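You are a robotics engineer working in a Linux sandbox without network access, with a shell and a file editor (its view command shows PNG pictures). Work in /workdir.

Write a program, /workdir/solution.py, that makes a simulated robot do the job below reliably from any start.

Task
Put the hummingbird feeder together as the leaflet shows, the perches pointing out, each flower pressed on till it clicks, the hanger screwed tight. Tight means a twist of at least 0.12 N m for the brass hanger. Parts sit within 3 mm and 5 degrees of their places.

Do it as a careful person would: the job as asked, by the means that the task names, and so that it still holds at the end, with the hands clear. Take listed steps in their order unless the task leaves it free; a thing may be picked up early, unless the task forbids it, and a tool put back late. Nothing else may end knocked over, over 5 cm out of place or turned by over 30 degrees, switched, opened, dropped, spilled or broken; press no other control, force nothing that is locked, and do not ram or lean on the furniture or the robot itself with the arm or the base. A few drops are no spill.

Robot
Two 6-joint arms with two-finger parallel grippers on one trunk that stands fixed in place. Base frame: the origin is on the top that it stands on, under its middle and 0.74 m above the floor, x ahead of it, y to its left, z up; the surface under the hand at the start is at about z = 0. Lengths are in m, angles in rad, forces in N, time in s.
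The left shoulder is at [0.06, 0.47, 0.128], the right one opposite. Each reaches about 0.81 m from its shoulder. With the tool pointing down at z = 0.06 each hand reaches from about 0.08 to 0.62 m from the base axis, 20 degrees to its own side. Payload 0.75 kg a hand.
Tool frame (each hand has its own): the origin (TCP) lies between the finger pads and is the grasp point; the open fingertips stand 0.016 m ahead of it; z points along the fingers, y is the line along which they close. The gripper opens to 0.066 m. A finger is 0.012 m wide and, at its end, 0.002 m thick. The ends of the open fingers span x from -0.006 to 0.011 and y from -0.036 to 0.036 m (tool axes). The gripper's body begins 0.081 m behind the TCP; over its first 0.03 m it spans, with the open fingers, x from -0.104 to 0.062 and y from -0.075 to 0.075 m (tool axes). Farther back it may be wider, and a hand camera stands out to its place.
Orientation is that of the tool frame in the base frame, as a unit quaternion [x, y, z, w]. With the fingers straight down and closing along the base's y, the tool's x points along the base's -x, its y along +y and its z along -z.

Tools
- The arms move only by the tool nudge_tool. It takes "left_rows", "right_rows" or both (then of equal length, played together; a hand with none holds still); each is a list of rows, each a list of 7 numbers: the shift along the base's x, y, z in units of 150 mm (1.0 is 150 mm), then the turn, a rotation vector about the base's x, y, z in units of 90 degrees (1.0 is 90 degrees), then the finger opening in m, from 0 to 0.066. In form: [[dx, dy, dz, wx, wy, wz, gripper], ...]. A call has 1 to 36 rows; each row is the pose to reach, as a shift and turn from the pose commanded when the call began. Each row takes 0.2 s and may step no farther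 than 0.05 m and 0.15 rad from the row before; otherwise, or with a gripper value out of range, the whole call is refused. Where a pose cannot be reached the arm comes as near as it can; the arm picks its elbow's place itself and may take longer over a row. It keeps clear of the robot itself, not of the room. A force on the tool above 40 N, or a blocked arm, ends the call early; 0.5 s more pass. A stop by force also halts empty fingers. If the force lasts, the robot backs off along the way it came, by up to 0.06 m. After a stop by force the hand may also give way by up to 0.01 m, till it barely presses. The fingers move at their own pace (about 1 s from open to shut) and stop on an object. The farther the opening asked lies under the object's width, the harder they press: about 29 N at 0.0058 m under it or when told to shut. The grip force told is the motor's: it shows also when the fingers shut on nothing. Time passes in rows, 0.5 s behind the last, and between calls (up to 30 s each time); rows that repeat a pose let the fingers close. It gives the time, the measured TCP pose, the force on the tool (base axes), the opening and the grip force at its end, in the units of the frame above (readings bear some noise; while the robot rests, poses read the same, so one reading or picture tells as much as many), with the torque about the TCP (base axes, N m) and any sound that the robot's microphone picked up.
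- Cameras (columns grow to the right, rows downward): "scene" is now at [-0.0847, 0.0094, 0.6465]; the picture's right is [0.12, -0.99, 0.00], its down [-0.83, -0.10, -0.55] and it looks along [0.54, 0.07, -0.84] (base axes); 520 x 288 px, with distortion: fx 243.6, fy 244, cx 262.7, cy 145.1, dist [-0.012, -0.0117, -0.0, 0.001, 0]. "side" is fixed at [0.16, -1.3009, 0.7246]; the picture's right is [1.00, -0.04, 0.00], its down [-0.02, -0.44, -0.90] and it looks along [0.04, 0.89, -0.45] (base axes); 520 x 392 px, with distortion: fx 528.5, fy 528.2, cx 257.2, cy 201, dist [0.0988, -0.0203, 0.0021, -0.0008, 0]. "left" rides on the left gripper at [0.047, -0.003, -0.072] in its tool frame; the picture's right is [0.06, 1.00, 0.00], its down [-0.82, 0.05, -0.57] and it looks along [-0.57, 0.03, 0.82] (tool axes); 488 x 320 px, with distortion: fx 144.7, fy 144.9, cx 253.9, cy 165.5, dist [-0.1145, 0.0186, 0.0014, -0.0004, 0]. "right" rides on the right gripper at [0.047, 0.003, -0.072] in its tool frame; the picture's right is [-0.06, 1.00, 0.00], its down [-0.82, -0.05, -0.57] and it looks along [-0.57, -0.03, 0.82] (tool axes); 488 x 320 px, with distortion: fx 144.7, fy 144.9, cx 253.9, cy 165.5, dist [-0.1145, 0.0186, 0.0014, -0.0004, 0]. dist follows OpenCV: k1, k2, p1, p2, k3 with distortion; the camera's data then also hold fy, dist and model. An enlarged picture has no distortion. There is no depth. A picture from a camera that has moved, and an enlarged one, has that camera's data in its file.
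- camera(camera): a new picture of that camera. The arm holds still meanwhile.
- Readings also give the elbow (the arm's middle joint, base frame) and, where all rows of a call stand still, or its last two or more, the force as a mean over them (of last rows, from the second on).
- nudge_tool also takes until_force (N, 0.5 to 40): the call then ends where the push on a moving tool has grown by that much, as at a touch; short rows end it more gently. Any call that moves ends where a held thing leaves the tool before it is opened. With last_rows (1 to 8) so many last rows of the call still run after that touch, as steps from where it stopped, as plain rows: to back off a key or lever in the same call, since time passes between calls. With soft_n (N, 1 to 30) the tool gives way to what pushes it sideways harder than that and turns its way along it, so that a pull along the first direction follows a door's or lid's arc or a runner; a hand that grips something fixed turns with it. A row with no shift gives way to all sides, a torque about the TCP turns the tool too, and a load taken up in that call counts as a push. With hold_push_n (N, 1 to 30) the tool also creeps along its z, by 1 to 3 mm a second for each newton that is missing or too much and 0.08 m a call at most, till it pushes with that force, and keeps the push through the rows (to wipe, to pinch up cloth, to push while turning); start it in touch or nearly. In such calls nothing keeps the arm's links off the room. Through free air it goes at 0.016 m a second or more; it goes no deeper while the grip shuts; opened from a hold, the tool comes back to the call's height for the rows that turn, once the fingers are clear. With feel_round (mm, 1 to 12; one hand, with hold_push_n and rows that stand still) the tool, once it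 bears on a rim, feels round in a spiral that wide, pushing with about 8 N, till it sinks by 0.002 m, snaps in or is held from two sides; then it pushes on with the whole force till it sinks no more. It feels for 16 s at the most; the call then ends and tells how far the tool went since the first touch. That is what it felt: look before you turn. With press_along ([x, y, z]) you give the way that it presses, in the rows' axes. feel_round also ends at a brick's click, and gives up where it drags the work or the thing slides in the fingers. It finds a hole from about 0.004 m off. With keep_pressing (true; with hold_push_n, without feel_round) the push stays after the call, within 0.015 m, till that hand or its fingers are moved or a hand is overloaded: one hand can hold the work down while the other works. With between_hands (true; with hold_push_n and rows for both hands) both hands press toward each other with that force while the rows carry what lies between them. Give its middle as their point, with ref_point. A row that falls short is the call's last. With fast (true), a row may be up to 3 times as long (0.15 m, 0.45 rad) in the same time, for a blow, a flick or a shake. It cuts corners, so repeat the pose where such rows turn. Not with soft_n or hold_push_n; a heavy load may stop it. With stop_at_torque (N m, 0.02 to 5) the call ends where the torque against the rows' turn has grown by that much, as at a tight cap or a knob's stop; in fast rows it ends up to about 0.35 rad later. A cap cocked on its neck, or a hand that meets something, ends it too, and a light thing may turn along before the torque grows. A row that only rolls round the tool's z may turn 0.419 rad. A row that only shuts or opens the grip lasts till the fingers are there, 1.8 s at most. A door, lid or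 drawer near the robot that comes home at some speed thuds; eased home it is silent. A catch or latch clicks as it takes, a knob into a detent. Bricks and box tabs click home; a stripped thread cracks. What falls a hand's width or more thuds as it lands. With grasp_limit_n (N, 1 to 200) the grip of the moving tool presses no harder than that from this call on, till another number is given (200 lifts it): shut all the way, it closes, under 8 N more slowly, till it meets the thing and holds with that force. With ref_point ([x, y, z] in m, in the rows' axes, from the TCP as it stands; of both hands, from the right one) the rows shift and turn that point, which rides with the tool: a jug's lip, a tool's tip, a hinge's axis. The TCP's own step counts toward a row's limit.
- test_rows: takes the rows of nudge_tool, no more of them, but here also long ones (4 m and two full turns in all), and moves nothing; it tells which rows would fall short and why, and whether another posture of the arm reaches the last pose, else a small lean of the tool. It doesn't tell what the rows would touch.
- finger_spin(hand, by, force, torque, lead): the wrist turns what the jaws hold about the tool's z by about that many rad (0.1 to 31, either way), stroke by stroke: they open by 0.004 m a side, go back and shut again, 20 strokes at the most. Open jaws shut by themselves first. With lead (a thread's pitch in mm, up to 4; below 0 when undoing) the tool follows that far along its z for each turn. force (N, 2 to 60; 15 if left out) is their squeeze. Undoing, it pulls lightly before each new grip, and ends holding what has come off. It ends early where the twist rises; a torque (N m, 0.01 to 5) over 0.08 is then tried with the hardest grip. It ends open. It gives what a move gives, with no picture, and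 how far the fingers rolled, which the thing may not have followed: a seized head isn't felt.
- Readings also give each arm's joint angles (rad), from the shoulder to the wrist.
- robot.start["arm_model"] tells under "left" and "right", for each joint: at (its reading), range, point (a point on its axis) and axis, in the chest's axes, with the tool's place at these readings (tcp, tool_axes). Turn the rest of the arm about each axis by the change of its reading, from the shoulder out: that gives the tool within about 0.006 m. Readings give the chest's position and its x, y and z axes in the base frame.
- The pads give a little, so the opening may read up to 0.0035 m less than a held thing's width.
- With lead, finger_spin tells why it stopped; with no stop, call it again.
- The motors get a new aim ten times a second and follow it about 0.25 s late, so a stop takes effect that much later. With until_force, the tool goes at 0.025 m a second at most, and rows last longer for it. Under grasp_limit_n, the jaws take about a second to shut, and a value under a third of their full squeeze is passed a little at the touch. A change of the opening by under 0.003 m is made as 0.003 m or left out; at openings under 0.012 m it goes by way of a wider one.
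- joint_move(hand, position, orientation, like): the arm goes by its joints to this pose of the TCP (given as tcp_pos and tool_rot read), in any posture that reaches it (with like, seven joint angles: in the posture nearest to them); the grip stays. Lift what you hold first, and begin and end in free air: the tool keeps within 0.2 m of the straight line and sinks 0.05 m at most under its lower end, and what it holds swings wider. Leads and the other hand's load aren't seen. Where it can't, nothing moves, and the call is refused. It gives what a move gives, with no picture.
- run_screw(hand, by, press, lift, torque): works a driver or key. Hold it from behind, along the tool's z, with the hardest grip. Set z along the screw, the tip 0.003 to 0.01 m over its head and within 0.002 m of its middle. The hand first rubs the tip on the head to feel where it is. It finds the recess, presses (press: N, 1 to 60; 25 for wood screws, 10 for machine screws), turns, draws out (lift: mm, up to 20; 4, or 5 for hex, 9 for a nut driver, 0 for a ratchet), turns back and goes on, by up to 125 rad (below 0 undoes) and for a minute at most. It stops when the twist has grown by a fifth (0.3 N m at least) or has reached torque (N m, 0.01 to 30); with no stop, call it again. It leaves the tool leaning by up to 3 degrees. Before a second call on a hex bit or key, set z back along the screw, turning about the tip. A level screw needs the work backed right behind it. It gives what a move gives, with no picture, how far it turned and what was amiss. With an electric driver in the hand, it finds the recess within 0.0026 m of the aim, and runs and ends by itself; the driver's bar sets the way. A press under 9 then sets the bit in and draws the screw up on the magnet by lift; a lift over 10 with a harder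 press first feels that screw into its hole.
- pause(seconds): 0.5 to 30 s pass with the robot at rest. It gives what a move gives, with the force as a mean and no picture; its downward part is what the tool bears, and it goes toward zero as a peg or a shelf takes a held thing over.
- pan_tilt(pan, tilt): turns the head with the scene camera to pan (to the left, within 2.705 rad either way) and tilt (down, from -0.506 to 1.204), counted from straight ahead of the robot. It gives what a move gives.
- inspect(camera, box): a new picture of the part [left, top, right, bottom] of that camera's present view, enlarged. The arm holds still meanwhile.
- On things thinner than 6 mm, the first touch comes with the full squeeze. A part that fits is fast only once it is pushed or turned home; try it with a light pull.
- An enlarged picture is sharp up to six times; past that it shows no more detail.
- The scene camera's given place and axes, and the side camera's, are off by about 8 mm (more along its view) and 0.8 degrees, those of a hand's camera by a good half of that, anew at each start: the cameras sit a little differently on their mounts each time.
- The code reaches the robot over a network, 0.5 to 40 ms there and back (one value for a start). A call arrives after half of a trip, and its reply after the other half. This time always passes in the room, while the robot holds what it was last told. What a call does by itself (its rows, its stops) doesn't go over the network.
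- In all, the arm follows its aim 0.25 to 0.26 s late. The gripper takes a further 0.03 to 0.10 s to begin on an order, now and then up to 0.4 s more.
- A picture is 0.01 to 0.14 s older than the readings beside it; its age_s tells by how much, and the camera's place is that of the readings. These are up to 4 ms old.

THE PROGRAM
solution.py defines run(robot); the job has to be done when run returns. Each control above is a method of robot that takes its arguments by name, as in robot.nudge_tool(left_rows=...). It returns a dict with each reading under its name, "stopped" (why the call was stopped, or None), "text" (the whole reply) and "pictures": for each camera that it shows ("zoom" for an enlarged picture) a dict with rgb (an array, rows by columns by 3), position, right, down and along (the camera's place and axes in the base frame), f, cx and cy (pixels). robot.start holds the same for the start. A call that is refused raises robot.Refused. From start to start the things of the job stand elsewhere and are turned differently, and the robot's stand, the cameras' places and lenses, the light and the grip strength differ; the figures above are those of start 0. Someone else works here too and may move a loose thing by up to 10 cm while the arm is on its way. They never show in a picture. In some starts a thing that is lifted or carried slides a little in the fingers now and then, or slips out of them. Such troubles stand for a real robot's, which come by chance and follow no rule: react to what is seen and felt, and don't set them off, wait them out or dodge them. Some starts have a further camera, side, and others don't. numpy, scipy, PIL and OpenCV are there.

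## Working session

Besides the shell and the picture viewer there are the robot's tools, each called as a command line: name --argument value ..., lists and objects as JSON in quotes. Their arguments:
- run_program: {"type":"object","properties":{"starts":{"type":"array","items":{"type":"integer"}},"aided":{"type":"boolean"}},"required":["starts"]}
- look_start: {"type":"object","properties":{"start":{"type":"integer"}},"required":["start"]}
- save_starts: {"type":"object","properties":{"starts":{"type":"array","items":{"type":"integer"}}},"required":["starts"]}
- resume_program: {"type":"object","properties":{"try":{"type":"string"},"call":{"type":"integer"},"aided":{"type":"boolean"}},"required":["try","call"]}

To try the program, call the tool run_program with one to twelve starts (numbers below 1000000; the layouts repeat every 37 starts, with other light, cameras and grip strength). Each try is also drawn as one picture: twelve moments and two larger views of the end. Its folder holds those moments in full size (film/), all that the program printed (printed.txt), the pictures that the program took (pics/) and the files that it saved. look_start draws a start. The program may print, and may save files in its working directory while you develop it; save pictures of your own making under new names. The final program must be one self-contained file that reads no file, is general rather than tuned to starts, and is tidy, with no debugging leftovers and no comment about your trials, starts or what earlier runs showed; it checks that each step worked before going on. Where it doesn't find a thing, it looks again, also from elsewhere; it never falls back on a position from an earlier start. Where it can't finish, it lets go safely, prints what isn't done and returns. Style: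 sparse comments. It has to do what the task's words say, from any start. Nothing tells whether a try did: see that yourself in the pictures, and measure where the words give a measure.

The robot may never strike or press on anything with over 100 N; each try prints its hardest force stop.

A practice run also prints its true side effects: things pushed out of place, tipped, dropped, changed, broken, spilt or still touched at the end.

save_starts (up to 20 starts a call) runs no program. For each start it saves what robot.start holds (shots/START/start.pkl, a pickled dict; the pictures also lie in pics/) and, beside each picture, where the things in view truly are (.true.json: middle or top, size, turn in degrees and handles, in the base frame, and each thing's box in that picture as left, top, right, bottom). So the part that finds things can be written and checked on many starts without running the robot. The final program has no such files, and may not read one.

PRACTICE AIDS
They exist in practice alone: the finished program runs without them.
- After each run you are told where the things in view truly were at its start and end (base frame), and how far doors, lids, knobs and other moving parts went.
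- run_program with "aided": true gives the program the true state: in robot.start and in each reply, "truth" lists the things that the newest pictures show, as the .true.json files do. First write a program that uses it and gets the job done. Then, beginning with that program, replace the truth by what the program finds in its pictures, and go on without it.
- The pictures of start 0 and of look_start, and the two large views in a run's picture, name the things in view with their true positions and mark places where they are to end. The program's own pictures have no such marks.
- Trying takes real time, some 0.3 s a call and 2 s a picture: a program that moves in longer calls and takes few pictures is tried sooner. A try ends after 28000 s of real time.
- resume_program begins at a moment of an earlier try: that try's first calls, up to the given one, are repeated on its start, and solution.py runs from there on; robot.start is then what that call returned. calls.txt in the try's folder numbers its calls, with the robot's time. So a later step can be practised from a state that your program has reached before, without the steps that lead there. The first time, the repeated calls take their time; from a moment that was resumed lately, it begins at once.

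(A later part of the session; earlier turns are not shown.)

```bash
cd /workdir && wc -l src/*.py && cat src/j_job.py
```

```text
   234 src/a_geo.py
    88 src/b_chain.py
    78 src/c_picture.py
   170 src/d_fit.py
   124 src/e_parts.py
   296 src/f_arm.py
   235 src/g_sight.py
    68 src/h_calibrate.py
   188 src/i_plan.py
   656 src/j_job.py
     8 src/z_run.py
  2145 total
class Job:
    def __init__(self, robot):
        self.robot, self.arms = robot, [Arm(robot, "left"), Arm(robot, "right")]
        self.basin, self.placed, self.doubts, self.cloth = None, [], [], NOTHING
        self.leads, self.blanks, self.fumbles = [], [], []
        self.troubles, self.searches, self.unsure = 0, 0, None
        self.site, self.moves, self.asides = None, 0, 0
        self.hanger_free, self.silent, self.level, self.rounds = False, 0, 0, 0
        self.mishaps = (Trouble, robot.Refused, ValueError, cv2.error)

    # What is known of the feeder.

    def feeder(self, loose=()):
        """The model of all that is together, but for the kinds named."""
        model = BASIN.model
        for kind, goal in self.placed:
            model = model if kind in loose else model.plus(kind.model, goal)
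        return model

    def mounted(self, kinds, basin):
        return [(kind.model, basin @ goal) for kind, goal in self.placed if kind in kinds]

    def solid(self, base=BASIN.points):
        parts = [apply(goal, kind.bounds.points() if kind is HANGER else kind.points) for kind, goal in self.placed]
        return NOTHING if self.basin is None else apply(self.basin, np.vstack([base] + parts))

    def tall(self):
        P = self.solid()
        return np.vstack([P[P[:, 2] > 32][::2], self.cloth])

    def free_seats(self, kind):
        taken = [goal[:3, 3] for other, goal in self.placed if other is kind]
        return [seat for seat in kind.seats if all(norm(seat[:3, 3] - p) > 20 for p in taken)]

    def missing(self):
        return [kind for kind in STEPS if self.free_seats(kind)]

    def snaps(self):
        return sum(arm.snaps for arm in self.arms)

    def roomy(self, arm, T):
        return arm.lowest(T) > 44 and arm.room(T, self.tall()) > 12 and arm.admits(T)

    def use(self, arm):
        for other in self.arms:
            if other is not arm:
                other.park(self.tall())
        return arm

    def arm_for(self, point):
        arms = sorted((arm for arm in self.arms if arm.known), key=lambda arm: norm(flat(point) - arm.shoulder))
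        change = self.troubles % 3 == 2 and norm(flat(point) - arms[-1].shoulder) < 540
        return self.use(arms[-1] if change else arms[0])

    # Looking.

    def fit_feeder(self, pic, at=None):
        """The basin's fit in a picture, near its known pose or about a point."""
        model = self.feeder([GASKET])
        if at is None:
            return follow_basin(pic.behind(*self.mounted([GASKET], self.basin)), model, self.basin)
        return search_basin(pic, model, at, 0 if self.basin is None else bearing(self.basin[:, 0]))

    def watch(self, pic, basin):
        """Note the seats of loosely sitting parts that a picture should show and does not."""
        for kind, goal in self.placed:
            rest = [(other.model, basin @ at) for other, at in self.placed if at is not goal]
            if kind in (PERCH, MOAT) and presence(pic.behind((BASIN.model, basin), *rest), kind, basin @ goal) < 0.75:
                self.doubts.append(goal)

    def feeder_spots(self, top):
        return top.spots(BASIN if self.free_seats(COVER) else COVER, 3)

    def scene_picture(self, P):
        return enlarged(self.robot, "scene", self.eye, self.eye.pixels(P))

    def survey(self):
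        """Look over the table with the arms out of the way."""
        self.use(None)
        self.pics = [self.scene_picture([(x + a, y + b, 15) for a in (0, 290) for b in (0, 580)])
                     for x in (20, 270) for y in (-560, 0)]
        self.top, self.seen = TopView(self.pics, *TABLE), self.basin
        self.cloth = flat(self.top.P[::10, ::10][self.top.cloth[::10, ::10] > 0]) + (CLOTH_HEIGHT - 12) * Z
        for at in self.feeder_spots(self.top) + ([] if self.basin is None else [apply(self.basin, BASIN.mark)]):
            fit = self.fit_feeder(self.scene_picture(ball(at, 140)), at)
            if fit.score > 0.5:
                self.seen = fit.W
                self.watch(fit.pics[0], fit.W)
                if self.basin is None or norm(flat(fit.W[:3, 3] - self.basin[:3, 3])) > 30:
                    self.basin = pose(flat(fit.W[:3, 3]), rot(Z * bearing(fit.W[:, 0])))
                return

    def sweep(self):
        """Pictures of the table from the hands' cameras, for what the head cannot see."""
        for x, y in ((150, 290), (380, 300), (300, 60), (380, -200), (150, -230)):
            at = np.array([x, y, 15.0])
            arm = self.arm_for(at)
            arm.opening = 66
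            arm.travel(arm.facing(at, 340, bearing(arm.shoulder - at)), self.tall())
            yield arm.picture(ball(at, 190)), at

    def loose_spots(self, kind, pics, low, high, basin):
        alike = [other for other in STEPS if {other.colour, kind.colour} in ({kind.colour}, {"yellow", "brass"})]
        rod = [(BASIN.model, basin)] if kind.colour in ("yellow", "brass") and self.free_seats(COVER) else []
        return TopView([pic.behind(*self.mounted(alike, basin), *rod) for pic in pics], low, high).spots(kind)

    def places(self, kind):
        """Where to look for a loose part: first where one was seen, then anew, then from elsewhere."""
        def fresh(spots):
            return [at for at in spots if all(other is not kind or norm(at - p) > 14 for other, p in self.blanks)]

        while self.leads:
            yield self.leads.pop(0)
        self.survey()
        self.leads = fresh(self.loose_spots(kind, self.pics, *TABLE, self.seen))
        self.leads.sort(key=lambda at: sum(norm(flat(at - T[:3, 3])) < 30 for _, T in self.fumbles) // 2
                        + (norm(flat(at - self.seen[:3, 3])) < 115))
        while self.leads:
            yield self.leads.pop(0)
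        for pic, at in self.sweep():
            yield from fresh(self.loose_spots(kind, [pic], at - 210, at + 210, self.basin))[:3]
        self.blanks = []

    def study(self, arm, kind, at):
        """A close look at a place. Gives the fit of a part of this kind, or None."""
        arm.opening, reach = 66, kind.radius + 45
        yaw = bearing(arm.shoulder - at) + (0, 35, -35)[self.searches % 3] * DEG
        arm.travel(arm.facing(at, 185 + 0.8 * kind.radius, yaw), self.tall())
        pic = arm.picture(ball(at, reach))
        spots = self.loose_spots(kind, [pic], at - reach - 20, at + reach + 20, self.basin)
        for spot in sorted(spots[:3], key=lambda spot: norm(spot - at))[:2]:
            on_feeder = norm(flat(spot - self.basin[:3, 3])) < 110
            guessed = guesses(pic, kind, spot, (5, 22, 38, 60) if on_feeder else (5,))
            if guessed:
                other = self.second_look(arm, pic, apply(guessed[0][0], kind.mark), kind.radius + 22)
                fit = identify([pic, other], kind, guessed)
                if fit is not None and all(norm(apply(W, kind.mark) - apply(fit.W, kind.mark)) > 13
                                           for _, W in self.mounted([kind], self.basin)):
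                    return fit

    def second_look(self, arm, pic, point, radius):
        """Another picture of a point, from well to one side of the first."""
        sight = pic.place[:3, 3] - point
        for yaw, tilt in ((0, 28), (50, 22), (-50, 22), (0, -33), (100, 15), (-100, 15), (0, 45), (60, -30), (-60, -30)):
            T = arm.facing(point, norm(sight), camera_side(pic.tool) + yaw * DEG, tilt * DEG)
            if angle(sight, (T @ arm.mount)[:3, 3] - point) > 22 * DEG and self.roomy(arm, T):
                arm.travel(T, self.tall())
                break
        return arm.picture(ball(point, radius))

    def find(self, kind):
        for at in self.places(kind):
            arm = self.arm_for(at)
            fit = self.study(arm, kind, at)
            if fit is not None:
                self.searches = 0
                return arm, fit
            self.blanks.append((kind, at))
        self.searches += 1
        raise Trouble(f"no {kind.name} is in sight")

    def locate(self, arm, pic):
        """Take the basin's pose from a picture; if it is not there, search in a wider one."""
        fit = self.fit_feeder(pic)
        if fit.score < 0.6:
            middle = apply(self.basin, BASIN.mark)
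            wide = arm.picture(ball(middle, 240)).behind(*pic.hidden[1:2] if arm.load else ())
            spots = self.feeder_spots(TopView([wide], middle - 220, middle + 220))
            fit = max([fit] + [self.fit_feeder(wide, at) for at in [middle] + spots[:2]], key=worth)
            if fit.score < 0.6:
                raise Trouble("the basin is not where it was")
        self.basin = fit.W
        self.watch(fit.pics[0], fit.W)
        return fit

    def check_load(self, arm):
        load = arm.load
        if abs(arm.gap - load.hold.width + 1) > 4:
            raise Trouble(f"the {load.kind.name} has left the fingers")
        pic = arm.picture(ball(apply(arm.tool @ load.H, load.kind.mark), min(load.kind.radius, 76) + 4))
        fit = fit_load(pic, load)
        if fit.score < 0.55:
            raise Trouble(f"the {load.kind.name} sits badly in the fingers")
        load.H = inv(pic.tool) @ fit.W

    def seat_of(self, kind, W, seats):
        """The pose on one of these seats that a part has, in the basin's axes, or None."""
        for seat in seats:
            off, spin = difference(self.basin @ seat, W), bearing((inv(self.basin @ seat) @ W)[:, 0])
            keyed = abs(wrap(spin, 2 * np.pi / kind.spins)) < {PERCH: 10, COVER: 3.6}.get(kind, 180) * DEG
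            lean = angle(W[:3, 2], self.basin[:3, 2])
            level = off[2] + kind.radius * lean < 5.5 if kind.wide else lean < 8 * DEG
            if norm(off[:2]) < 2.8 and abs(off[2]) < 5 and keyed and level:
                return seat if kind is PERCH else seat @ turn(Z * spin)

    def seat_picture(self, arm, kind, goal, T):
        """A picture of a seat from the tool pose T. The basin's pose is taken from it, too."""
        arm.opening = 66
        arm.travel(T, self.tall())
        pic = arm.picture(ball(apply(self.basin @ goal, kind.mark), kind.radius + 40))
        self.locate(arm, pic.behind((kind.model, self.basin @ goal)))
        return pic.behind((self.feeder([PERCH]), self.basin))

    def inspect(self, arm, kind, goal, turned=0):
        """Look at a seat. Gives the pose of the part on it, or None."""
        T = arm.facing(apply(self.basin @ goal, kind.mark), 150 + 0.8 * kind.radius, camera_side(arm.tool) + turned * DEG)
        pic = self.seat_picture(arm, kind, goal, T)
        fit = max((follow_part(pic, kind, self.basin @ goal @ turn(Z * a * DEG))
                   for a in range(0, 180, 30 if kind is HANGER else 180)), key=worth)
        seat = min(kind.seats, key=lambda seat: norm(seat[:3, 3] - goal[:3, 3]))
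        return self.seat_of(kind, fit.W, [seat]) if fit.score > 0.55 else None

    def confirm(self, kind, arm=None):
        """Count the part on the seat last worked on, if it sits well. Else that is the next place to look at."""
        goal, snaps = self.unsure
        point = apply(self.basin @ goal, kind.mark)
        if arm is None or kind is HANGER or kind is FLOWER and self.snaps() == snaps:
            arm = self.arm_for(point)
        found = self.inspect(arm, kind, goal)
        for _ in range(2):
            if found is not None and kind is FLOWER and self.snaps() == snaps and not self.press_flower(arm, found):
                found = self.inspect(arm, kind, goal)
        if found is not None and kind is HANGER:
            self.tighten(arm, found)
        self.unsure = None
        if found is None:
            print(f"No {kind.name} sits well on the seat.")
            self.leads = [point]
            return False
        self.placed.append((kind, found))
        self.leads = self.leads if self.free_seats(kind) else []
        self.silent += kind is FLOWER and self.snaps() == snaps
        return True

    # Handling.

    def choose(self, arm, kind, fit, aims):
        """The best grasp and the aim that it serves. `aims` gives a penalty for each."""
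        def like(T, others, degrees):
            return sum(norm(T[:3, 3] - V[:3, 3]) < 15 and norm(twist(T, V)[3:]) < degrees * DEG for V in others)

        solid, barred, serves, options = self.solid(NOTHING) if kind is BASIN else self.solid(), [], {}, []
        for cost, number, grasp in possible_grasps(arm, self.top, fit.pics[0], kind, fit.W):
            T = grasp.tool(fit.W)
            failed = [V for hold, V in self.fumbles if hold is grasp.hold and norm(T[:3, 3] - V[:3, 3]) < 25]
            cost += 1.5 * like(T, failed, 25) + 2.5 * sum(abs(T[:3, 1] @ V[:3, 1]) > 0.9 for V in failed)
            options += [(cost + penalty, (aim, number), grasp) for aim, penalty in aims.items()]
        for _, use, grasp in sorted(options, key=lambda option: option[0]):
            T = grasp.tool(fit.W)
            if serves.get(use) is False or like(T, barred, 14) or arm.joints_for(T) is None:
                continue
            arm.opening, off = grasp.opening, backed(T, grasp.stand_off())
            if use not in serves:
                serves[use] = use[0](arm, grasp) is not None
            if serves[use] and gripper(grasp.opening).distance(apply(inv(T), solid)) > 0.5:
                if np.isfinite(arm.strain(off, 3)) and arm.admits(off, T):
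                    return grasp, use[0]
                barred.append(T)
        raise Trouble(f"there is no way to take the {kind.name}")

    def clasp(self, arm, grasp, W, squeeze):
        """Close the fingers on a part where it is. Gives its pose, as seen from close by, and the grasp."""
        kind, T = grasp.kind, grasp.tool(W)
        arm.opening, back = grasp.opening, grasp.stand_off()
        arm.travel(backed(T, back), np.vstack([self.tall(), apply(W, kind.points[::4])]))
        pic = arm.picture(ball(apply(W, kind.mark), kind.radius + 8))
        fit = self.fit_feeder(pic) if kind is BASIN else follow_part(pic.behind(*self.mounted([COVER], self.basin)), kind, W)
        if fit.score < (0.6 if kind.wide else 0.5):
            raise Trouble(f"the {kind.name} is not where it was")
        if kind is not PERCH:
            moved = pose(fit.W[:3, 3], align(W[:3, 2], fit.W[:3, 2]) @ W[:3, :3])
            grasp = Grasp(kind, grasp.hold, grasp.H @ inv(moved) @ fit.W)
        T = grasp.tool(fit.W)
        arm.move(arm.within_reach(backed(T, back - 9)), backed(T, 14), step=20)
        arm.settle(backed(T, 14), 0.8, 3)
        arm.move(T, step=5, free=False)
        if arm.miss(T) @ T[:3, 2] > 2:
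            arm.move(backed(T, -1), free=False)
            if arm.miss(T) @ T[:3, 2] > grasp.hold.depth + 1.5:
                self.rake(arm, Surroundings(pic, kind, fit.W), T)
                raise Trouble(f"the fingers do not get round the {kind.name}")
< truncated lines 295-383 >
...t caught() and norm(flat(arm.miss(T))) < 5.5

    def seat(self, arm, T):
        """Push the load home. From here on it is never lifted unseen, for it may have snapped fast."""
        kind, arm.load = arm.load.kind, None
        if kind is GASKET:
            # Drawn against the near wall, its far side drops in and the outer finger gets past the rim.
            out = unit(flat(T[:3, 3] - self.basin[:3, 3]))
            for by, height in ((4.5, 4), (4.5, -0.5), (2, -1)):
                arm.move(pose(out * by + Z * height) @ T, step=2, free=False)
            return
        for height in (*np.arange(1, -arm.miss(T)[2] - 2, 6)[::-1], -3):
            arm.move(raised(T, height), step=3, free=False)
            if -arm.miss(T)[2] > height + 7:
                break
        for force in (8, 13):
            if -arm.miss(T)[2] > 2:
                arm.press(force)

    def press_flower(self, arm, goal):
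        """Bear on the flower's top with the fingertips till it snaps."""
        top, snaps = apply(self.basin @ goal, 22 * Z), arm.snaps
        poses = (downward(top, bearing(top - self.basin[:3, 3]) + yaw * DEG) @ pose(-TIPS) for yaw in (0, 180, 30, -30))
        T = min((arm.within_reach(raised(T, 30), top) for T in poses), key=lambda T: angle(T[:3, 2], -Z) + arm.strain(T) / 4)
        T = pose(top - apply(T, TIPS)) @ T
        arm.opening = 16
        arm.travel(raised(T, 25), self.tall())
        arm.move(raised(T, 6), step=10)
        arm.settle(raised(T, 6), 1.0, 3)
        arm.move(raised(T, -3), step=3, free=False)
        for force in (8, 14, 19, 23, 27, 30):
            if arm.snaps == snaps and arm.force[2] < 36:
                arm.press(force)
        self.release(arm)
        return arm.snaps > snaps

    def tighten(self, arm, goal):
        """Turn the hanger by its ring till it is tight. The fingertips bear on its knob, which holds the feeder still."""
        def above(height, roll):
            p = apply(self.basin, goal[:3, 3] * Z + height * Z) + TIPS[2] * Z
            q = arm.joints_for(downward(p, bearing(arm.shoulder - p)))
            if q is None:
                raise Trouble("the hanger is out of reach")
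            return arm.chain.forward(np.r_[q[:5], sense * roll] + arm.offsets)

        def first_roll(ring, loose):
            """Closing jaws turn a ring that stands askew, so they may meet it askew only while it is loose."""
            lead = (ring - bearing(above(20, -2.85)[:, 0])) % np.pi
            return -2.85 + (np.pi - lead + 0.1) * (lead > (1.15 if loose else 0.15))

        def stroke(first, step):
            """The wrist's angle at which the hanger held against it, or None."""
            for to in [first, *np.linspace(first, 2.85, int((2.85 - first) / step) + 2)]:
                twists.append(arm.roll(sense * to, 18))
                idle = np.clip(max(twists[:10]), 0.08, 0.16)
                if twists[-1] > idle + 0.2 or min(twists[-5:]) > idle + 0.12:
                    return to

        sense, twists, held = -np.sign(arm.chain.links(arm.q)[2][5, 2]), [], None
        roll, arm.opening = first_roll(bearing((self.basin @ goal)[:, 0]), False), 46
        arm.travel(above(92, roll), self.tall())
        arm.settle(above(92, roll), 1.5)
        try:
            for count in range(14):
                arm.move(above(23, roll), step=15)
                pic = arm.picture(ball(apply(self.basin, 30 * Z), 95))
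                self.locate(arm, pic.behind((HANGER.bounds, self.basin @ goal)))
                arm.settle(above(20, roll), 0.6)
                arm.grip(HANGER.squeeze)
                arm.move(above(12, roll), step=3, free=False)
                # It counts as tight only if it holds again at once under a fresh grip.
                before, held = held, stroke(roll, 0.36 if held is None else 0.13)
                for push in (8, 0):
                    arm.roll(arm.q[5] - sense * 0.03, push)
                if before is not None and held is not None and held < roll + 1.3:
                    return
                roll = first_roll(bearing(arm.tool[:, 0]) + 0.3, count < 3 and held is None)
                self.unhand(arm, 46)
                arm.move(above(23, sense * arm.q[5]), step=5, free=False)
            raise Trouble("the hanger does not get tight")
        finally:
            self.unhand(arm, 46)
            arm.move(raised(arm.tool, 85), step=15, free=False)

    def insert(self, arm):
        """Bring the load onto a free seat, still gripped. Gives the tool's pose for that seat."""
        kind = arm.load.kind
        for _ in range(2 if kind is COVER else 4):
            goal = self.goal_for(arm, arm.load, slack=4)
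            if goal is None:
                break
            planned = self.basin @ goal @ inv(arm.load.H)
            arm.travel(raised(planned, kind.clear) if kind is COVER else self.vantage(arm, planned), self.tall())
            self.check_load(arm)
            if kind is not COVER:
                near = apply(self.basin, goal[:3, 3] * [0.5, 0.5, 0] + 30 * Z)
                self.locate(arm, arm.picture(ball(near, 95)).behind((kind.model, arm.tool @ arm.load.H)))
            T = self.basin @ goal @ inv(arm.load.H)
            if norm(twist(planned, T)[:3]) > 15 or norm(twist(planned, T)[3:]) > 8 * DEG:
                continue
            arm.travel(raised(T, kind.clear), self.tall())
            if kind is GASKET:
                arm.settle(raised(T, kind.clear), 1.0, 2)
            if kind is COVER and not self.lower(arm, T, ROD_TOP - goal[2, 3] - 7, feel=False):
                break
            self.unsure = (goal, self.snaps())
            if self.lower(arm, T, kind.entry, feel=kind is not GASKET) or self.snaps() > self.unsure[1]:
                return T
            arm.move(raised(arm.tool, kind.clear + arm.miss(T)[2]), step=9, free=False)
        raise Trouble(f"the {kind.name} does not go onto its seat")

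    def fit_one(self):
        """One go at putting the next part on. If it lies badly for that, it is only laid out better."""
        kind = self.missing()[0]
        if self.unsure and not kind.wide:
            self.survey()
            if self.confirm(kind):
                return
        self.unsure = None
        self.site_basin()
        arm, fit = self.find(kind)
        seated = self.seat_of(kind, fit.W, self.free_seats(kind))
        if seated is not None:
            self.unsure = (seated, self.snaps())
            if self.confirm(kind, arm):
                return
        aside = {self.standing: 4.5, self.lying: 6}
        aims = {functools.partial(self.goal_for, slack=18): 0, self.goal_for: 1.5}
        if kind is COVER and norm(flat(fit.W[:3, 3] - self.basin[:3, 3])) < 100:
            aims = {}
        # The held cover hides the feeder, so the look at the gasket is also the last one at where that stands.
        elif not self.review(arm, GASKET if kind is COVER else None):
            return
        grasp, aim = self.choose(arm, kind, fit, {**aims, **aside})
        self.pick(arm, grasp, fit.W)
        if aim in aside:
            self.check_load(arm)
            return self.put_aside(arm, aside)
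        self.asides = 0
        self.seat(arm, self.insert(arm))
        self.release(arm, 88 if kind is HANGER else 38, 6 if kind is MOAT else 10)
        self.confirm(kind, arm)

    def perch_access(self, seat):
        """An arm, a pose that shows the perch on a seat from its side, and a grasp on its flanks."""
        W = self.basin @ seat
        point = apply(W, 12 * X + 6 * Z)
        grasps = [Grasp(PERCH, hold, inv(G)) for hold, G, _ in sorted(grips(PERCH), key=lambda grip: grip[2]) if abs(G[1, 1]) > 0.9]
        for arm in sorted(self.arms, key=lambda arm: norm(point - arm.shoulder) * (arm.parked + 5)):
            self.use(arm).opening = 66
            views = (arm.facing(point, 165, bearing(W[:, 0]) + side * yaw * DEG, tilt * DEG)
                     for tilt in (30, 15, -45) for yaw in (90, 120, 60) for side in (1, -1))
            view = next((T for T in views if np.isfinite(arm.strain(T, 5)) and self.roomy(arm, T)), None)
            for grasp in grasps if view is not None else ():
                arm.opening = grasp.opening
                if placement(arm, grasp, self.basin, [seat], self.solid(), 9) is not None:
                    return arm, view, grasp
        raise Trouble("a perch is out of reach")

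    def level_one(self):
        """Check the next perch. It droops as far as its socket's play allows, till its foot is drawn outward."""
        seat, count, self.level = PERCH.seats[self.rounds % 4], self.level, 0
        self.rounds += 1
        arm, view, grasp = self.perch_access(seat)
        fit = fit_droop(self.seat_picture(arm, PERCH, seat, view), self.basin @ seat)
        if fit.score < 0.6 or self.seat_of(PERCH, fit.W, [seat]) is None:
            self.doubts.append(seat)
            self.review(arm, None)
        elif norm(difference(self.basin @ seat, fit.W)[3:]) < 3.4 * DEG:
            self.level = count + 1
        else:
            # Gently and slowly, or the other perches are shaken down again.
            W, _ = self.clasp(arm, grasp, fit.W, 5)
            swing, H = difference(W, pose(W[:3, 3], (self.basin @ seat @ turn(-Y * DEG))[:3, :3]))[3:], inv(W) @ arm.tool
            arm.move(*(nudged(W, np.r_[1.5 * s, 0, -s, swing * s]) @ H for s in np.linspace(0.1, 1, 8)), free=False)
            arm.move(pose(unit(flat(W[:3, 0])) * 1.5) @ arm.tool, step=0.4, free=False)
            self.release(arm)

    def recover(self):
        """Put down what a hand still holds and get both hands clear."""
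        for arm in self.arms:
            with contextlib.suppress(*self.mishaps):
                if arm.load and arm.gap > 3:
                    arm.move(arm.within_reach(raised(arm.tool, arm.load.kind.clear)), free=False, step=15)
                    with contextlib.suppress(*self.mishaps):
                        self.survey()
                    self.put_aside(arm, [self.standing, self.lying])
            with contextlib.suppress(*self.mishaps):
                if arm.load or not arm.parked and arm.lowest(arm.tool) < 130:
                    self.release(arm)

    def persist(self, done, action, tries):
        for _ in range(tries):
            if done():
                return
            try:
                action()
            except self.mishaps as trouble:
                print("Trying again:", trouble)
                self.troubles, self.leads = self.troubles + 1, []
                self.recover()
        if not done():
            raise Trouble("too many attempts have failed")

    # The steps.

    def learn_arm(self):
        """Calibrate one more arm, the nearer to the basin first."""
        if any(arm.known for arm in self.arms):
            self.site_basin()
        self.basin = None
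        self.survey()
        if self.basin is None:
            raise Trouble("the basin is not in sight")
        arm = min((arm for arm in self.arms if not arm.known), key=lambda arm: norm(self.basin[:3, 3] - arm.shoulder))
        self.basin = calibrate(self.use(arm), self.basin)

    def site_basin(self):
        """Carry the basin to a better place, if there is one."""
        stayed = self.site is not None and norm(flat(self.basin[:3, 3] - self.site)) < 25
        if stayed or self.moves == 7 or not self.free_seats(MOAT):
            return
        self.survey()
        rest = TopView([pic.behind(*self.mounted(STEPS, self.seen)) for pic in self.pics], *TABLE)
        site = basin_site(self.arms, rest, self.seen, bool(self.free_seats(PERCH)))
        if site is not None:
            self.moves += 1
            arm, middle = self.arm_for(self.basin[:3, 3]), apply(self.basin, BASIN.mark)
            arm.travel(arm.facing(middle, 260, bearing(arm.shoulder - middle)), self.tall())
            fit = self.locate(arm, arm.picture(ball(middle, 120)))
            grasp, _ = self.choose(arm, BASIN, fit, {lambda arm, grasp: arm.joints_for(raised(site @ inv(grasp.H), 45)): 0})
            self.pick(arm, grasp, fit.W)
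            T = site @ inv(arm.load.H)
            arm.move(raised(arm.tool, 12), raised(T, 38), step=20)
            self.basin = self.touch_down(arm, T)
        self.site = self.basin[:3, 3]

    def free_hanger(self):
        """Lay the hanger elsewhere if it touches a part that is needed before it."""
        arm, fit = self.find(HANGER)
        pic, near = fit.pics[0], (apply(fit.W, HANGER.points)[:, None] + ball(0, 4)).reshape(-1, 3)
        others = np.max([tint(pic, kind.colour) for kind in (PERCH, GASKET, MOAT)], 0)
        self.hanger_free = (sample(others, pic.pixels(near)[None, ::3]) > 0.6).mean() < 0.002
        if not self.hanger_free:
            self.pick(arm, self.choose(arm, HANGER, fit, {self.lying: 0})[0], fit.W)
            self.check_load(arm)
            self.put_aside(arm, [self.lying])

    def prepare(self):
        self.use(None)
        self.robot.pan_tilt(pan=0.0, tilt=1.05)
        self.eye = Picture(self.robot.camera(camera="scene")["pictures"]["scene"])
        self.persist(lambda: all(arm.known for arm in self.arms), self.learn_arm, 9)
        with contextlib.suppress(Trouble):
            self.persist(lambda: self.hanger_free, self.free_hanger, 3)

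    def assemble(self):
        self.leads = []
        self.persist(lambda: not self.missing(), self.fit_one, 50)
        # Work on the feeder shakes the perches, so they come last. All four must be seen level with no touch between.
        self.persist(lambda: self.level == 4, lambda: self.fit_one() if self.missing() else self.level_one(), 32)

    def review(self, arm, kind):
        """Whether the parts of a kind, and those in doubt, are still on. One that has come off no longer counts."""
        count = len(self.placed)
        for entry in [entry for entry in self.placed if entry[0] is kind or any(entry[1] is at for at in self.doubts)]:
            self.placed = [other for other in self.placed if other is not entry]
            try:
                if self.inspect(self.use(arm), *entry) is None and self.inspect(arm, *entry, turned=35) is None:
                    print(f"A {entry[0].name} is off its seat.")
                    entry, self.leads = None, []
            finally:
                self.placed += [entry] if entry else []
        self.doubts = []
        return len(self.placed) == count

    def finish(self):
        self.recover()
        for arm in self.arms:
            with contextlib.suppress(*self.mishaps):
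                arm.park(self.tall())
        missing = [f"{len(self.free_seats(kind))} {kind.name}" for kind in self.missing()]
        if self.level < 4:
            missing.append("the perches' levelling")
        if self.silent:
            missing.append(f"{self.silent} flower not heard to click")
        print("Not done: " + ", ".join(missing) if missing else "Done: the feeder is together and the hanger is tight.")
```

```bash
cd /workdir && cat scratch/lev.py; cat tools/dev.py; cat tools/b.sh; cat scratch/full.py; cat tools/rep.sh; cat tools/build.py
```

```text
def tilts(job,tag):
    T=SPY.inspect(camera='scene',box=[int(v) for v in np.r_[job.eye.pixels(ball(job.basin[:3,3],130)).min(0),job.eye.pixels(ball(job.basin[:3,3],130)).max(0)].clip(0,[520,288,520,288])]).get('truth')
    b=[t for t in T if 'nectar' in t['name']]
    ps=sorted((round(((t['yaw']-bearing(job.basin[:,0])/DEG+45)%360)//90),t['tilt'],round(wrap(t['yaw']-b[0]['yaw']-45,90)) if b else '?') for t in T if 'perch' in t['name'])
    print('RESULT',tag,' '.join('%d:%d/%s'%p for p in ps),b and (b[0]['centre'][:2],b[0]['yaw']))
DROOP=swung(pose([-0.6,0,0]),Y*5.1*DEG,np.array([7,0,0]))
def seats(job): return sorted([g for k,g in job.placed if k is PERCH],key=lambda g:round(bearing(g[:3,3])/DEG/90)%4)
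def approach(job,goal,holds,opening):
    seat=min(PERCH.seats,key=lambda s:norm(s[:3,3]-goal[:3,3]))
    for arm in sorted(job.arms,key=lambda arm:norm(apply(job.basin,seat[:3,3])-arm.shoulder)):
        arm.opening=opening
        for hold,side,pitch in holds:
            g=Grasp(PERCH,hold,inv(downward(hold.point,side*DEG,pitch*DEG)@pose(-hold.pads)))
            job.use(arm)
            if placement(arm,g,job.basin,[seat],job.solid(),9) is not None: break
        else: continue
        break
    else: raise Trouble('no way')
    W=job.basin@seat@DROOP; T=job.basin@seat@inv(g.H)
    arm.opening=max(opening,24)
    arm.travel(raised(T,45),job.tall())
    pic=arm.picture(ball(apply(W,[8,0,8]),38))
    fit=follow_part(pic,PERCH,W)
    d=difference(job.basin@seat,fit.W)
    log('perch',arm.hand,side,pitch,'seen',d[:3],d[3:]/DEG)
    level=pose(fit.W[:3,3]-Z*0.6,rot(Z*bearing(fit.W[:,0])))
    T=level@inv(g.H); arm.opening=opening
    arm.move(raised(T,20),step=20); arm.settle(raised(T,12),0.5,4)
    arm.move(T,step=3,free=False)
    return arm,level,T
def track(arm,L,tag): log('   ',tag,apply(inv(L),apply(arm.tool,TIPS)),difference(T_[0],arm.tool)[3:]/DEG,'F',arm.force,'gap %.1f'%arm.gap)
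T_=[None]
def v_socket(job,goal):
    h=PERCH.holds[0]
    arm,L,T=approach(job,goal,[(h,180,p) for p in (0,-6,-12,-18,-24)]+[(h,0,p) for p in (24,30,36)],22); T_[0]=T
    arm.settle(T,0.5,2); track(arm,L,'at'); tilts(job,'  at')
    arm.grip(5); track(arm,L,'gripped'); tilts(job,'  gripped')
    V=swung(arm.tool,-L[:3,1]*8*DEG,apply(L,[-1,0,14]))
    arm.move(V,step=0.4,free=False) if 0 else arm.follow([arm.joints_for(swung(arm.tool,-L[:3,1]*a*DEG,apply(L,[-1,0,14]))) for a in np.linspace(0.5,8,10)],free=False)
    track(arm,L,'swung'); tilts(job,'  swung')
    arm.move(raised(arm.tool,-1.5),step=0.4,free=False); track(arm,L,'down')
    job.unhand(arm,22); tilts(job,'  open')
    arm.move(raised(arm.tool,40),step=5,free=False)
def v_hook(job,goal):
    h=Hold((19,0,1),9,2.5)
    arm,L,T=approach(job,goal,[(h,180,p) for p in (6,0,-6,-12)]+[(h,0,p) for p in (12,18,24)],12); T_[0]=T
    track(arm,L,'at'); tilts(job,'  at')
    out=L[:3,0]
    V=pose(out*1.5)@T
    arm.move(V,step=0.5,free=False); arm.settle(V,0.4,1); track(arm,L,'near'); tilts(job,'  near')
    for k in range(1,5):
        arm.move(pose(out*1.2*k+Z*0.8*k)@V,step=0.4,free=False); track(arm,L,'pull'); tilts(job,'  pull %d'%k)
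    arm.move(pose(-out*5)@arm.tool,step=0.6,free=False)
    arm.move(raised(arm.tool,40),step=5,free=False)
def run(robot):
    robot=spy(robot); job,name=restore()
    job.survey()
    kind,goal=job.placed[-1]
    arm=job.arm_for(job.basin[:3,3])
    point=apply(job.basin,40*Z); arm.travel(arm.facing(point,260,bearing(arm.shoulder-point)),job.tall()); job.locate(arm,arm.picture(ball(point,125)))
    tilts(job,'start')
    for n,goal in enumerate(seats(job)):
        try: VARIANT(job,goal)
        except Trouble as e: print('RESULT',e); job.recover()
        tilts(job,'after %d'%n)
    job.use(None); tilts(job,'end')
import pickle, time, os, glob, io, sys, traceback
np.set_printoptions(precision=1,suppress=True,linewidth=200)
exec(open('/workdir/tools/draw.py').read())
class Spy:
    def __init__(s,robot): s.r=robot; s.start=robot.start; s.Refused=robot.Refused; s.n=0; s.t=robot.start['t']; s.last=robot.start; s.truth={}; s.tests=0
    def __getattr__(s,k):
        f=getattr(s.r,k)
        def call(**kw):
            r=f(**kw); s.n+=1
            if 't' in r: s.t=r['t']; s.last=r
            if 'truth' in r and k in('inspect','camera'): s.truth=r['truth']
            for t in (r.get('truth') or {}).get('things',[]) if isinstance(r.get('truth'),dict) else r.get('truth') or []:
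                if 'hanger' in t['name'] and t['centre'][2]>0.1 and k=='inspect' and not QUIET: log('   HANGER',t['centre'],t['foot_top_z'],t['yaw'],t['tilt'])
            if k=='test_rows': s.tests+=1; return r
            for line in r['text'].split('\n'):
                if line.strip() and 'stops so far' not in line and k not in('inspect','camera') and not re.match(r'(left|right)_(tcp|tool|contact|torque|finger|joint|elbow|mean)|t:|chest|head|picture|zoom|scene|truth|(left|right) joints allow',line): log('   >>',k,line[:400])
            return r
        return call
_print=print
def print(*a,**k):
    _print(*a,file=open('log.txt','a'))
    if re.search('Trying|No |RESULT|Not done|Done|Giving',' '.join(map(str,a))): _print(' '.join(map(str,a))[:150],flush=True)
def log(*a): print('[%4d %5.0f]'%(SPY.n,SPY.t),*a)
class _P(pickle.Pickler):
    def persistent_id(s,o):
        if isinstance(o,Spy): return 'robot'
        if o is getattr(SPY,'Refused',0): return 'Refused'
        if isinstance(o,Kind): return [k for k,v in globals().items() if v is o][0]
        if isinstance(o,type) and o.__name__ in globals() and globals()[o.__name__] is o and o.__module__==Spy.__module__: return o.__name__
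class _U(pickle.Unpickler):
    def persistent_load(s,k): return SPY if k=='robot' else SPY.Refused if k=='Refused' else globals()[k]
def dump(name,*things):
    os.makedirs('dbg',exist_ok=True); _P(open('dbg/'+name+'.pkl','wb')).dump(things)
def checkpoint(state,name):
    os.makedirs('/workdir/scratch/ck',exist_ok=True)
    r=SPY.pause(seconds=0.5)
    _P(open('/workdir/scratch/ck/%.1f_%s.pkl'%(SPY.t,'_'.join(map(str,r['left_tcp_pos']))),'wb')).dump((state,name,SPY.n))
    log('CHECKPOINT',name,'call',SPY.n,'t',SPY.t)
def restore():
    if SPY.start['t']==0: return None,None
    key=np.r_[SPY.t/100,SPY.start['left_tcp_pos']]
    def far(f):
        v=np.array(list(map(float,os.path.basename(f)[:-4].split('_')))); v[0]/=100
        return np.linalg.norm(v-key)
    f=min(glob.glob('/workdir/scratch/ck/*.pkl'),key=far); print('restore',f,far(f))
    state,name,SPY.n=_U(open(f,'rb')).load()
    for k,v in dict(asides=0,searches=0,doubts=[],cloth=NOTHING,level=0,rounds=0).items(): state.__dict__.setdefault(k,v)
    state.placed=[(k,min(k.seats,key=lambda s:norm(s[:3,3]-g[:3,3])) if k is PERCH else g) for k,g in state.placed]
    for arm in state.arms: arm.note(SPY.start); arm.command_present_pose()
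    return state,name
NSHOW=[0]
def show(pic,tag,*fits):
    os.makedirs('dbg',exist_ok=True); im=pic.rgb.copy()
    for model,W in fits:
        try: draw(pic,model,W,1,im)
        except Exception: pass
    NSHOW[0]+=1; Image.fromarray(im).save('dbg/%03d_%s.jpg'%(NSHOW[0],tag.replace(' ','')),quality=92); return '#%d'%NSHOW[0]
def keep(tag,*things):
    things=list(things)
    for k,p in enumerate(things):
        if isinstance(p,Picture): p=things[k]=copy.copy(p); p.smooth=None; p.tints={}
    dump('%03d_%s'%(NSHOW[0],tag.replace(' ','')),*things)
def fmt(W): return '%s tilt %.0f@%.0f yaw %.0f'%(W[:3,3],angle(W[:3,2],Z)/DEG,bearing(W[:,2])/DEG,bearing(W[:,0])/DEG)
def rel(A,B): return difference(A,B)/np.r_[1,1,1,DEG,DEG,DEG]
def ffmt(f): return 'score %.2f/%.2f share %.2f'%(f.score,f.inner,f.share)
def after(owner,name):
    def deco(g):
        f=getattr(owner,name) if owner else globals()[name]
        def h(*a,**k):
            t=time.process_time(); r=f(*a,**k); g(r,*a,**k)
            if time.process_time()-t>4 and not owner: log('   slow',name,'%.1f'%(time.process_time()-t))
            return r
        setattr(owner,name,h) if owner else globals().__setitem__(name,h)
    return deco
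def spy(robot):
    global SPY
    SPY=Spy(robot); return SPY
def truth_near(p,name):
    T=[t for t in (SPY.truth.get('things',[]) if isinstance(SPY.truth,dict) else SPY.truth) if name in t['name']]
    return min(T,key=lambda t:norm(np.array(t['centre'])*1000-p)) if T else None
@after(None,'identify')
def _(f,pics,kind,guessed):
    t=f and truth_near(apply(f.W,kind.mark),kind.name.split()[-1])
    log('identify',kind.name,*[show(pic,'id_'+kind.name,*([(kind.model,f.W)] if f else [])) for pic in pics],*((ffmt(f),fmt(f.W)) if f else ('NONE',)),*(('TRUE',np.array(t['centre'])*1000,t['foot_top_z'],t['tilt']) if t else ())); keep('id',*pics,kind,GUESS[0],t)
GUESS=[None]
@after(None,'guesses')
def _(g,pic,kind,at,floors):
    GUESS[0]=(at,floors)
    if not g: log('no guess',kind.name,at[:2],show(pic,'no_'+kind.name)); keep('no',pic,kind,at,floors)
@after(Arm,'send')
def _(r,arm,aims,**k):
    if r: log('   SHORT',r[:20],'wanted',np.array(aims[-1])*100,'q',arm.q*100,'slack',round(min(arm.chain.slack(q) for q in aims)))
@after(None,'follow_part')
def _(f,pic,kind,W):
    log('  follow',kind.name,show(pic,'fo_'+kind.name,(kind.model,f.W)),ffmt(f),rel(W,f.W)); keep('fo',pic,kind,W)
@after(None,'fit_load')
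def _(f,pic,load):
    d=twist(load.H,inv(pic.tool)@f.W)
    log('  held',show(pic,'held_'+load.kind.name,(f.model,f.W)),ffmt(f),'hold moved',apply(inv(pic.tool)@f.W,load.point)-apply(load.H,load.point),d[3:]/DEG); keep('held',pic,load)
@after(Job,'fit_feeder')
def _(f,job,pic,at=None):
    log('  feeder',show(pic,'feeder',(f.model,f.W)),ffmt(f),fmt(f.W) if job.basin is None or at is not None else rel(job.basin,f.W)); keep('feeder',pic,job.basin,job.placed,at)
@after(None,'sight_basin')
def _(f,pic,basin,sure): show(pic,'cal',(f.model,f.W)); f.score<0.75 and log('  cal view',NSHOW,ffmt(f))
@after(None,'solve_offsets')
def _(r,arm,sights,guess): arm.dev=r[1]
@after(None,'calibrate')
def _(B,arm,guess): log('calibrated',arm.hand,arm.offsets/DEG,fmt(B),'misfits',arm.dev,'mount',rel(arm.told_mount,arm.mount))
@after(Job,'survey')
def _(r,job):
    os.makedirs('dbg',exist_ok=True); NSHOW[0]+=1; Image.fromarray(job.top.smooth[::-1,::-1].astype(np.uint8)).save('dbg/%03d_top.jpg'%NSHOW[0],quality=92); keep('top',*job.pics,job.seen); log('survey #%d'%NSHOW[0])
@after(Job,'choose')
def _(r,job,arm,kind,fit,aims):
    g=r[0]; T=g.tool(fit.W); log('  grasp',arm.hand,getattr(r[1],'__name__','lay'),'width',g.hold.width,'pitch %.0f tilt %.0f side %.0f skew'%(angle(g.H[:3,2],-Z)/DEG,angle(T[:3,2],-Z)/DEG,camera_side(T)/DEG),rotvec(g.skew)/DEG,'tests',SPY.tests)
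@after(Job,'pick')
def _(r,job,arm,grasp,W): log('  picked gap',arm.gap,'force',arm.reply[arm.hand+'_finger_force'])
@after(Job,'vantage')
def _(V,job,arm,T): log('  vantage',(V[:3,3]-T[:3,3]),'tilt %.0f side %.0f'%(angle(T[:3,2],-Z)/DEG,camera_side(T)/DEG),'at',T[:3,3])
@after(Job,'touch_down')
def _(W,job,arm,T): log('  set down',fmt(W))
@after(None,'basin_site')
def _(W,arms,top,seen,bare): log('site',fmt(seen),'->',W is not None and fmt(W))
TRACK=[None]
@after(Arm,'follow')
def _(r,arm,path,free=True):
    if TRACK[0] is not None: TRACK[1].append('%s%s'%('' if free else '!',-arm.miss(TRACK[0]))+('' if free else 'F%.0f'%arm.force[2]))
@after(Arm,'feel')
def _(r,arm): TRACK[1].append('FELT%s gap %.1f'%(-arm.miss(TRACK[0]),arm.gap))
def tracked(name,pos):
    f=getattr(Job,name)
    def h(job,*a,**k):
        TRACK[:]=[a[pos],[]]
        try: r=f(job,*a,**k); return r
        finally: log('  '+name,' '.join(TRACK[1])); TRACK[:]=[None]
    setattr(Job,name,h)
tracked('lower',1); tracked('seat',1)
@after(Job,'press_flower')
def _(r,job,arm,goal): log('  pressed',r)
@after(Arm,'press')
def _(r,arm,force): TRACK[0] is None and log('   press',force,arm.tool[:3,3],arm.force)
def side_shot(P,r,tag,cam='side'):
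    if cam in SPY.start['pictures']:
        lens=Picture(SPY.start['pictures'][cam]); pic=enlarged(SPY,cam,lens,lens.pixels(ball(np.array(P),r))); return show(pic,tag)
LIMIT=[12]
_recover=Job.recover
def recover(job):
    e=sys.exc_info()[1]
    if e is not None and not isinstance(e,Trouble): print('RESULT exception',repr(e)); print(traceback.format_exc())
    if job.troubles>LIMIT[0]: raise SystemExit('too many troubles')
    _recover(job)
Job.recover=recover
@after(Job,'confirm')
def _(r,job,kind,arm=None):
    log('  confirm',kind.name,r,'real %.0f'%(time.time()-T0)); job.troubles+=not r
    if job.troubles>LIMIT[0]: raise SystemExit('too many troubles')
T0=time.time()
def judge(job):
    uv=job.eye.pixels(apply(job.basin,[[0,0,150]]))[0]; r=SPY.inspect(camera='scene',box=[int(uv[0]-20),int(uv[1]-22),int(uv[0]+20),int(uv[1])])
    r=SPY.camera(camera='scene'); T=r.get('truth')
    if not T: return
    T=T['things'] if isinstance(T,dict) else T
    b=[t for t in T if 'nectar' in t['name']][0]
    for t in T:
        d=(np.array(t['centre'])-b['centre'])*1000
        if norm(flat(d))<130: log('TRUTH',t['name'],'r %.1f at %.1f z %.0f'%(norm(flat(d)),wrap(bearing(d)-(b['yaw']+45)*DEG,np.pi/2)/DEG,t['centre'][2]*1000),t['foot_top_z'],'yaw',wrap(t['yaw']-b['yaw']-45,90),'tilt',t['tilt'])

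ROLLS=[]
@after(Arm,'roll')
def _(r,arm,to,push): ROLLS.append('%.0f/%.0f'%(r*100,arm.force[2])); print('roll %.2f tq'%to,np.array(arm.reply[arm.hand+'_torque'])*100,'F',arm.force,'tips',apply(arm.tool,[0,0,TIPS[2]]),'gap %.1f'%arm.gap,file=open('roll.txt','a')) if 0 else _print('roll %.2f tq'%to,np.array(arm.reply[arm.hand+'_torque'])*100,'F',arm.force,'tips',apply(arm.tool,[0,0,TIPS[2]]),'gap %.1f'%arm.gap,file=open('roll.txt','a'))
@after(Job,'unhand')
def _(r,job,arm,opening):
    if abs(arm.gap-arm.opening)>1.2: log('  GAP',arm.gap,arm.opening)
    if ROLLS: log('  stroke',' '.join(ROLLS),'tips',apply(inv(job.basin),apply(arm.tool,[0,0,TIPS[2]]))); ROLLS.clear()

QUIET=[]
def true_tilts(job):
    T=SPY.truth.get('things',[]) if isinstance(SPY.truth,dict) else SPY.truth
    b=[t for t in T if 'nectar' in t['name']]
    return ' '.join('%d:%d/%s'%p for p in sorted((round(((t['yaw']-bearing(job.basin[:,0])/DEG+45)%360)//90),t['tilt'],round(wrap(t['yaw']-b[0]['yaw']-45,90)) if b else '?') for t in T if 'perch' in t['name']))
JOB=[None]
@after(Job,'perch_access')
def _(r,job,seat):
    QUIET.append(1); JOB[0]=job; arm,V,g=r; T=job.basin@seat@inv(g.H)
    log('access',(job.rounds-1)%4,arm.hand,'view side %.0f tilt %.0f'%(wrap(camera_side(V)-bearing((job.basin@seat)[:,0]))/DEG,angle(V[:3,2],-Z)/DEG),'hold',g.hold.point,'side %.0f tilt %.0f'%(wrap(camera_side(T)-bearing((job.basin@seat)[:,0]))/DEG,angle(T[:3,2],-Z)/DEG),'tests',SPY.tests)
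@after(None,'fit_droop')
def _(f,pic,W): log('  DROOP',(JOB[0].rounds-1)%4,show(pic,'droop',(f.model,f.W)),ffmt(f),rel(W,f.W),'TRUE',true_tilts(JOB[0])); keep('droop',pic,W)
_rake=Job.rake
def rake(job,arm,around,T):
    p=arm.tool[:3,3]; _rake(job,arm,around,T); log('  RAKE',[round(around.cost(T@pose(Y*d),arm.opening+3),1) for d in (-12,-4,0,4,12)],'low',round(arm.lowest(T)-around.table),arm.tool[:3,3]-p)
Job.rake=rake
cd /workdir && python3 tools/build.py src/[a-y]_*.py tools/dev.py "$@" && python3 -m py_compile solution.py && date
_fit=Job.fit_one
def fit_one(job):
    k=job.missing()[0]; _fit(job)
    if not job.free_seats(k): job.use(None); checkpoint(job,k.name)
Job.fit_one=fit_one
def run(robot):
    robot=spy(robot); job,name=restore()
    try:
        if job is None:
            job=Job(robot); job.prepare(); job.use(None); checkpoint(job,"prepared")
        else: job.troubles=0
        job.assemble()
    except job.mishaps as trouble:
        print("Giving up:", trouble); print(traceback.format_exc())
    job.finish(); judge(job); side_shot(apply(job.basin,60*Z),130,'end','scene'); print('RESULT real %.0f s'%(time.time()-T0))
for d in /workdir/runs/$1*; do echo "== $(basename $d)"; grep -E "Trying|No |Giving|SHORT|stopped in|FELT|is off|exception|thud|crack|stroke|RAKE|DROOP|TRUTH feeder perch|slip|left the|slid" $d/log.txt | grep -v "it sank and bears" | sed -E 's/lower .* (![^!]*FELT)/lower .. \1/' | cut -c1-${2:-230}; done
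import sys,glob,re
def source(files):
    return '\n\n'.join(open(f).read() for f in files)
if __name__=='__main__':
    open('/workdir/solution.py','w').write(source(sys.argv[1:]))
```

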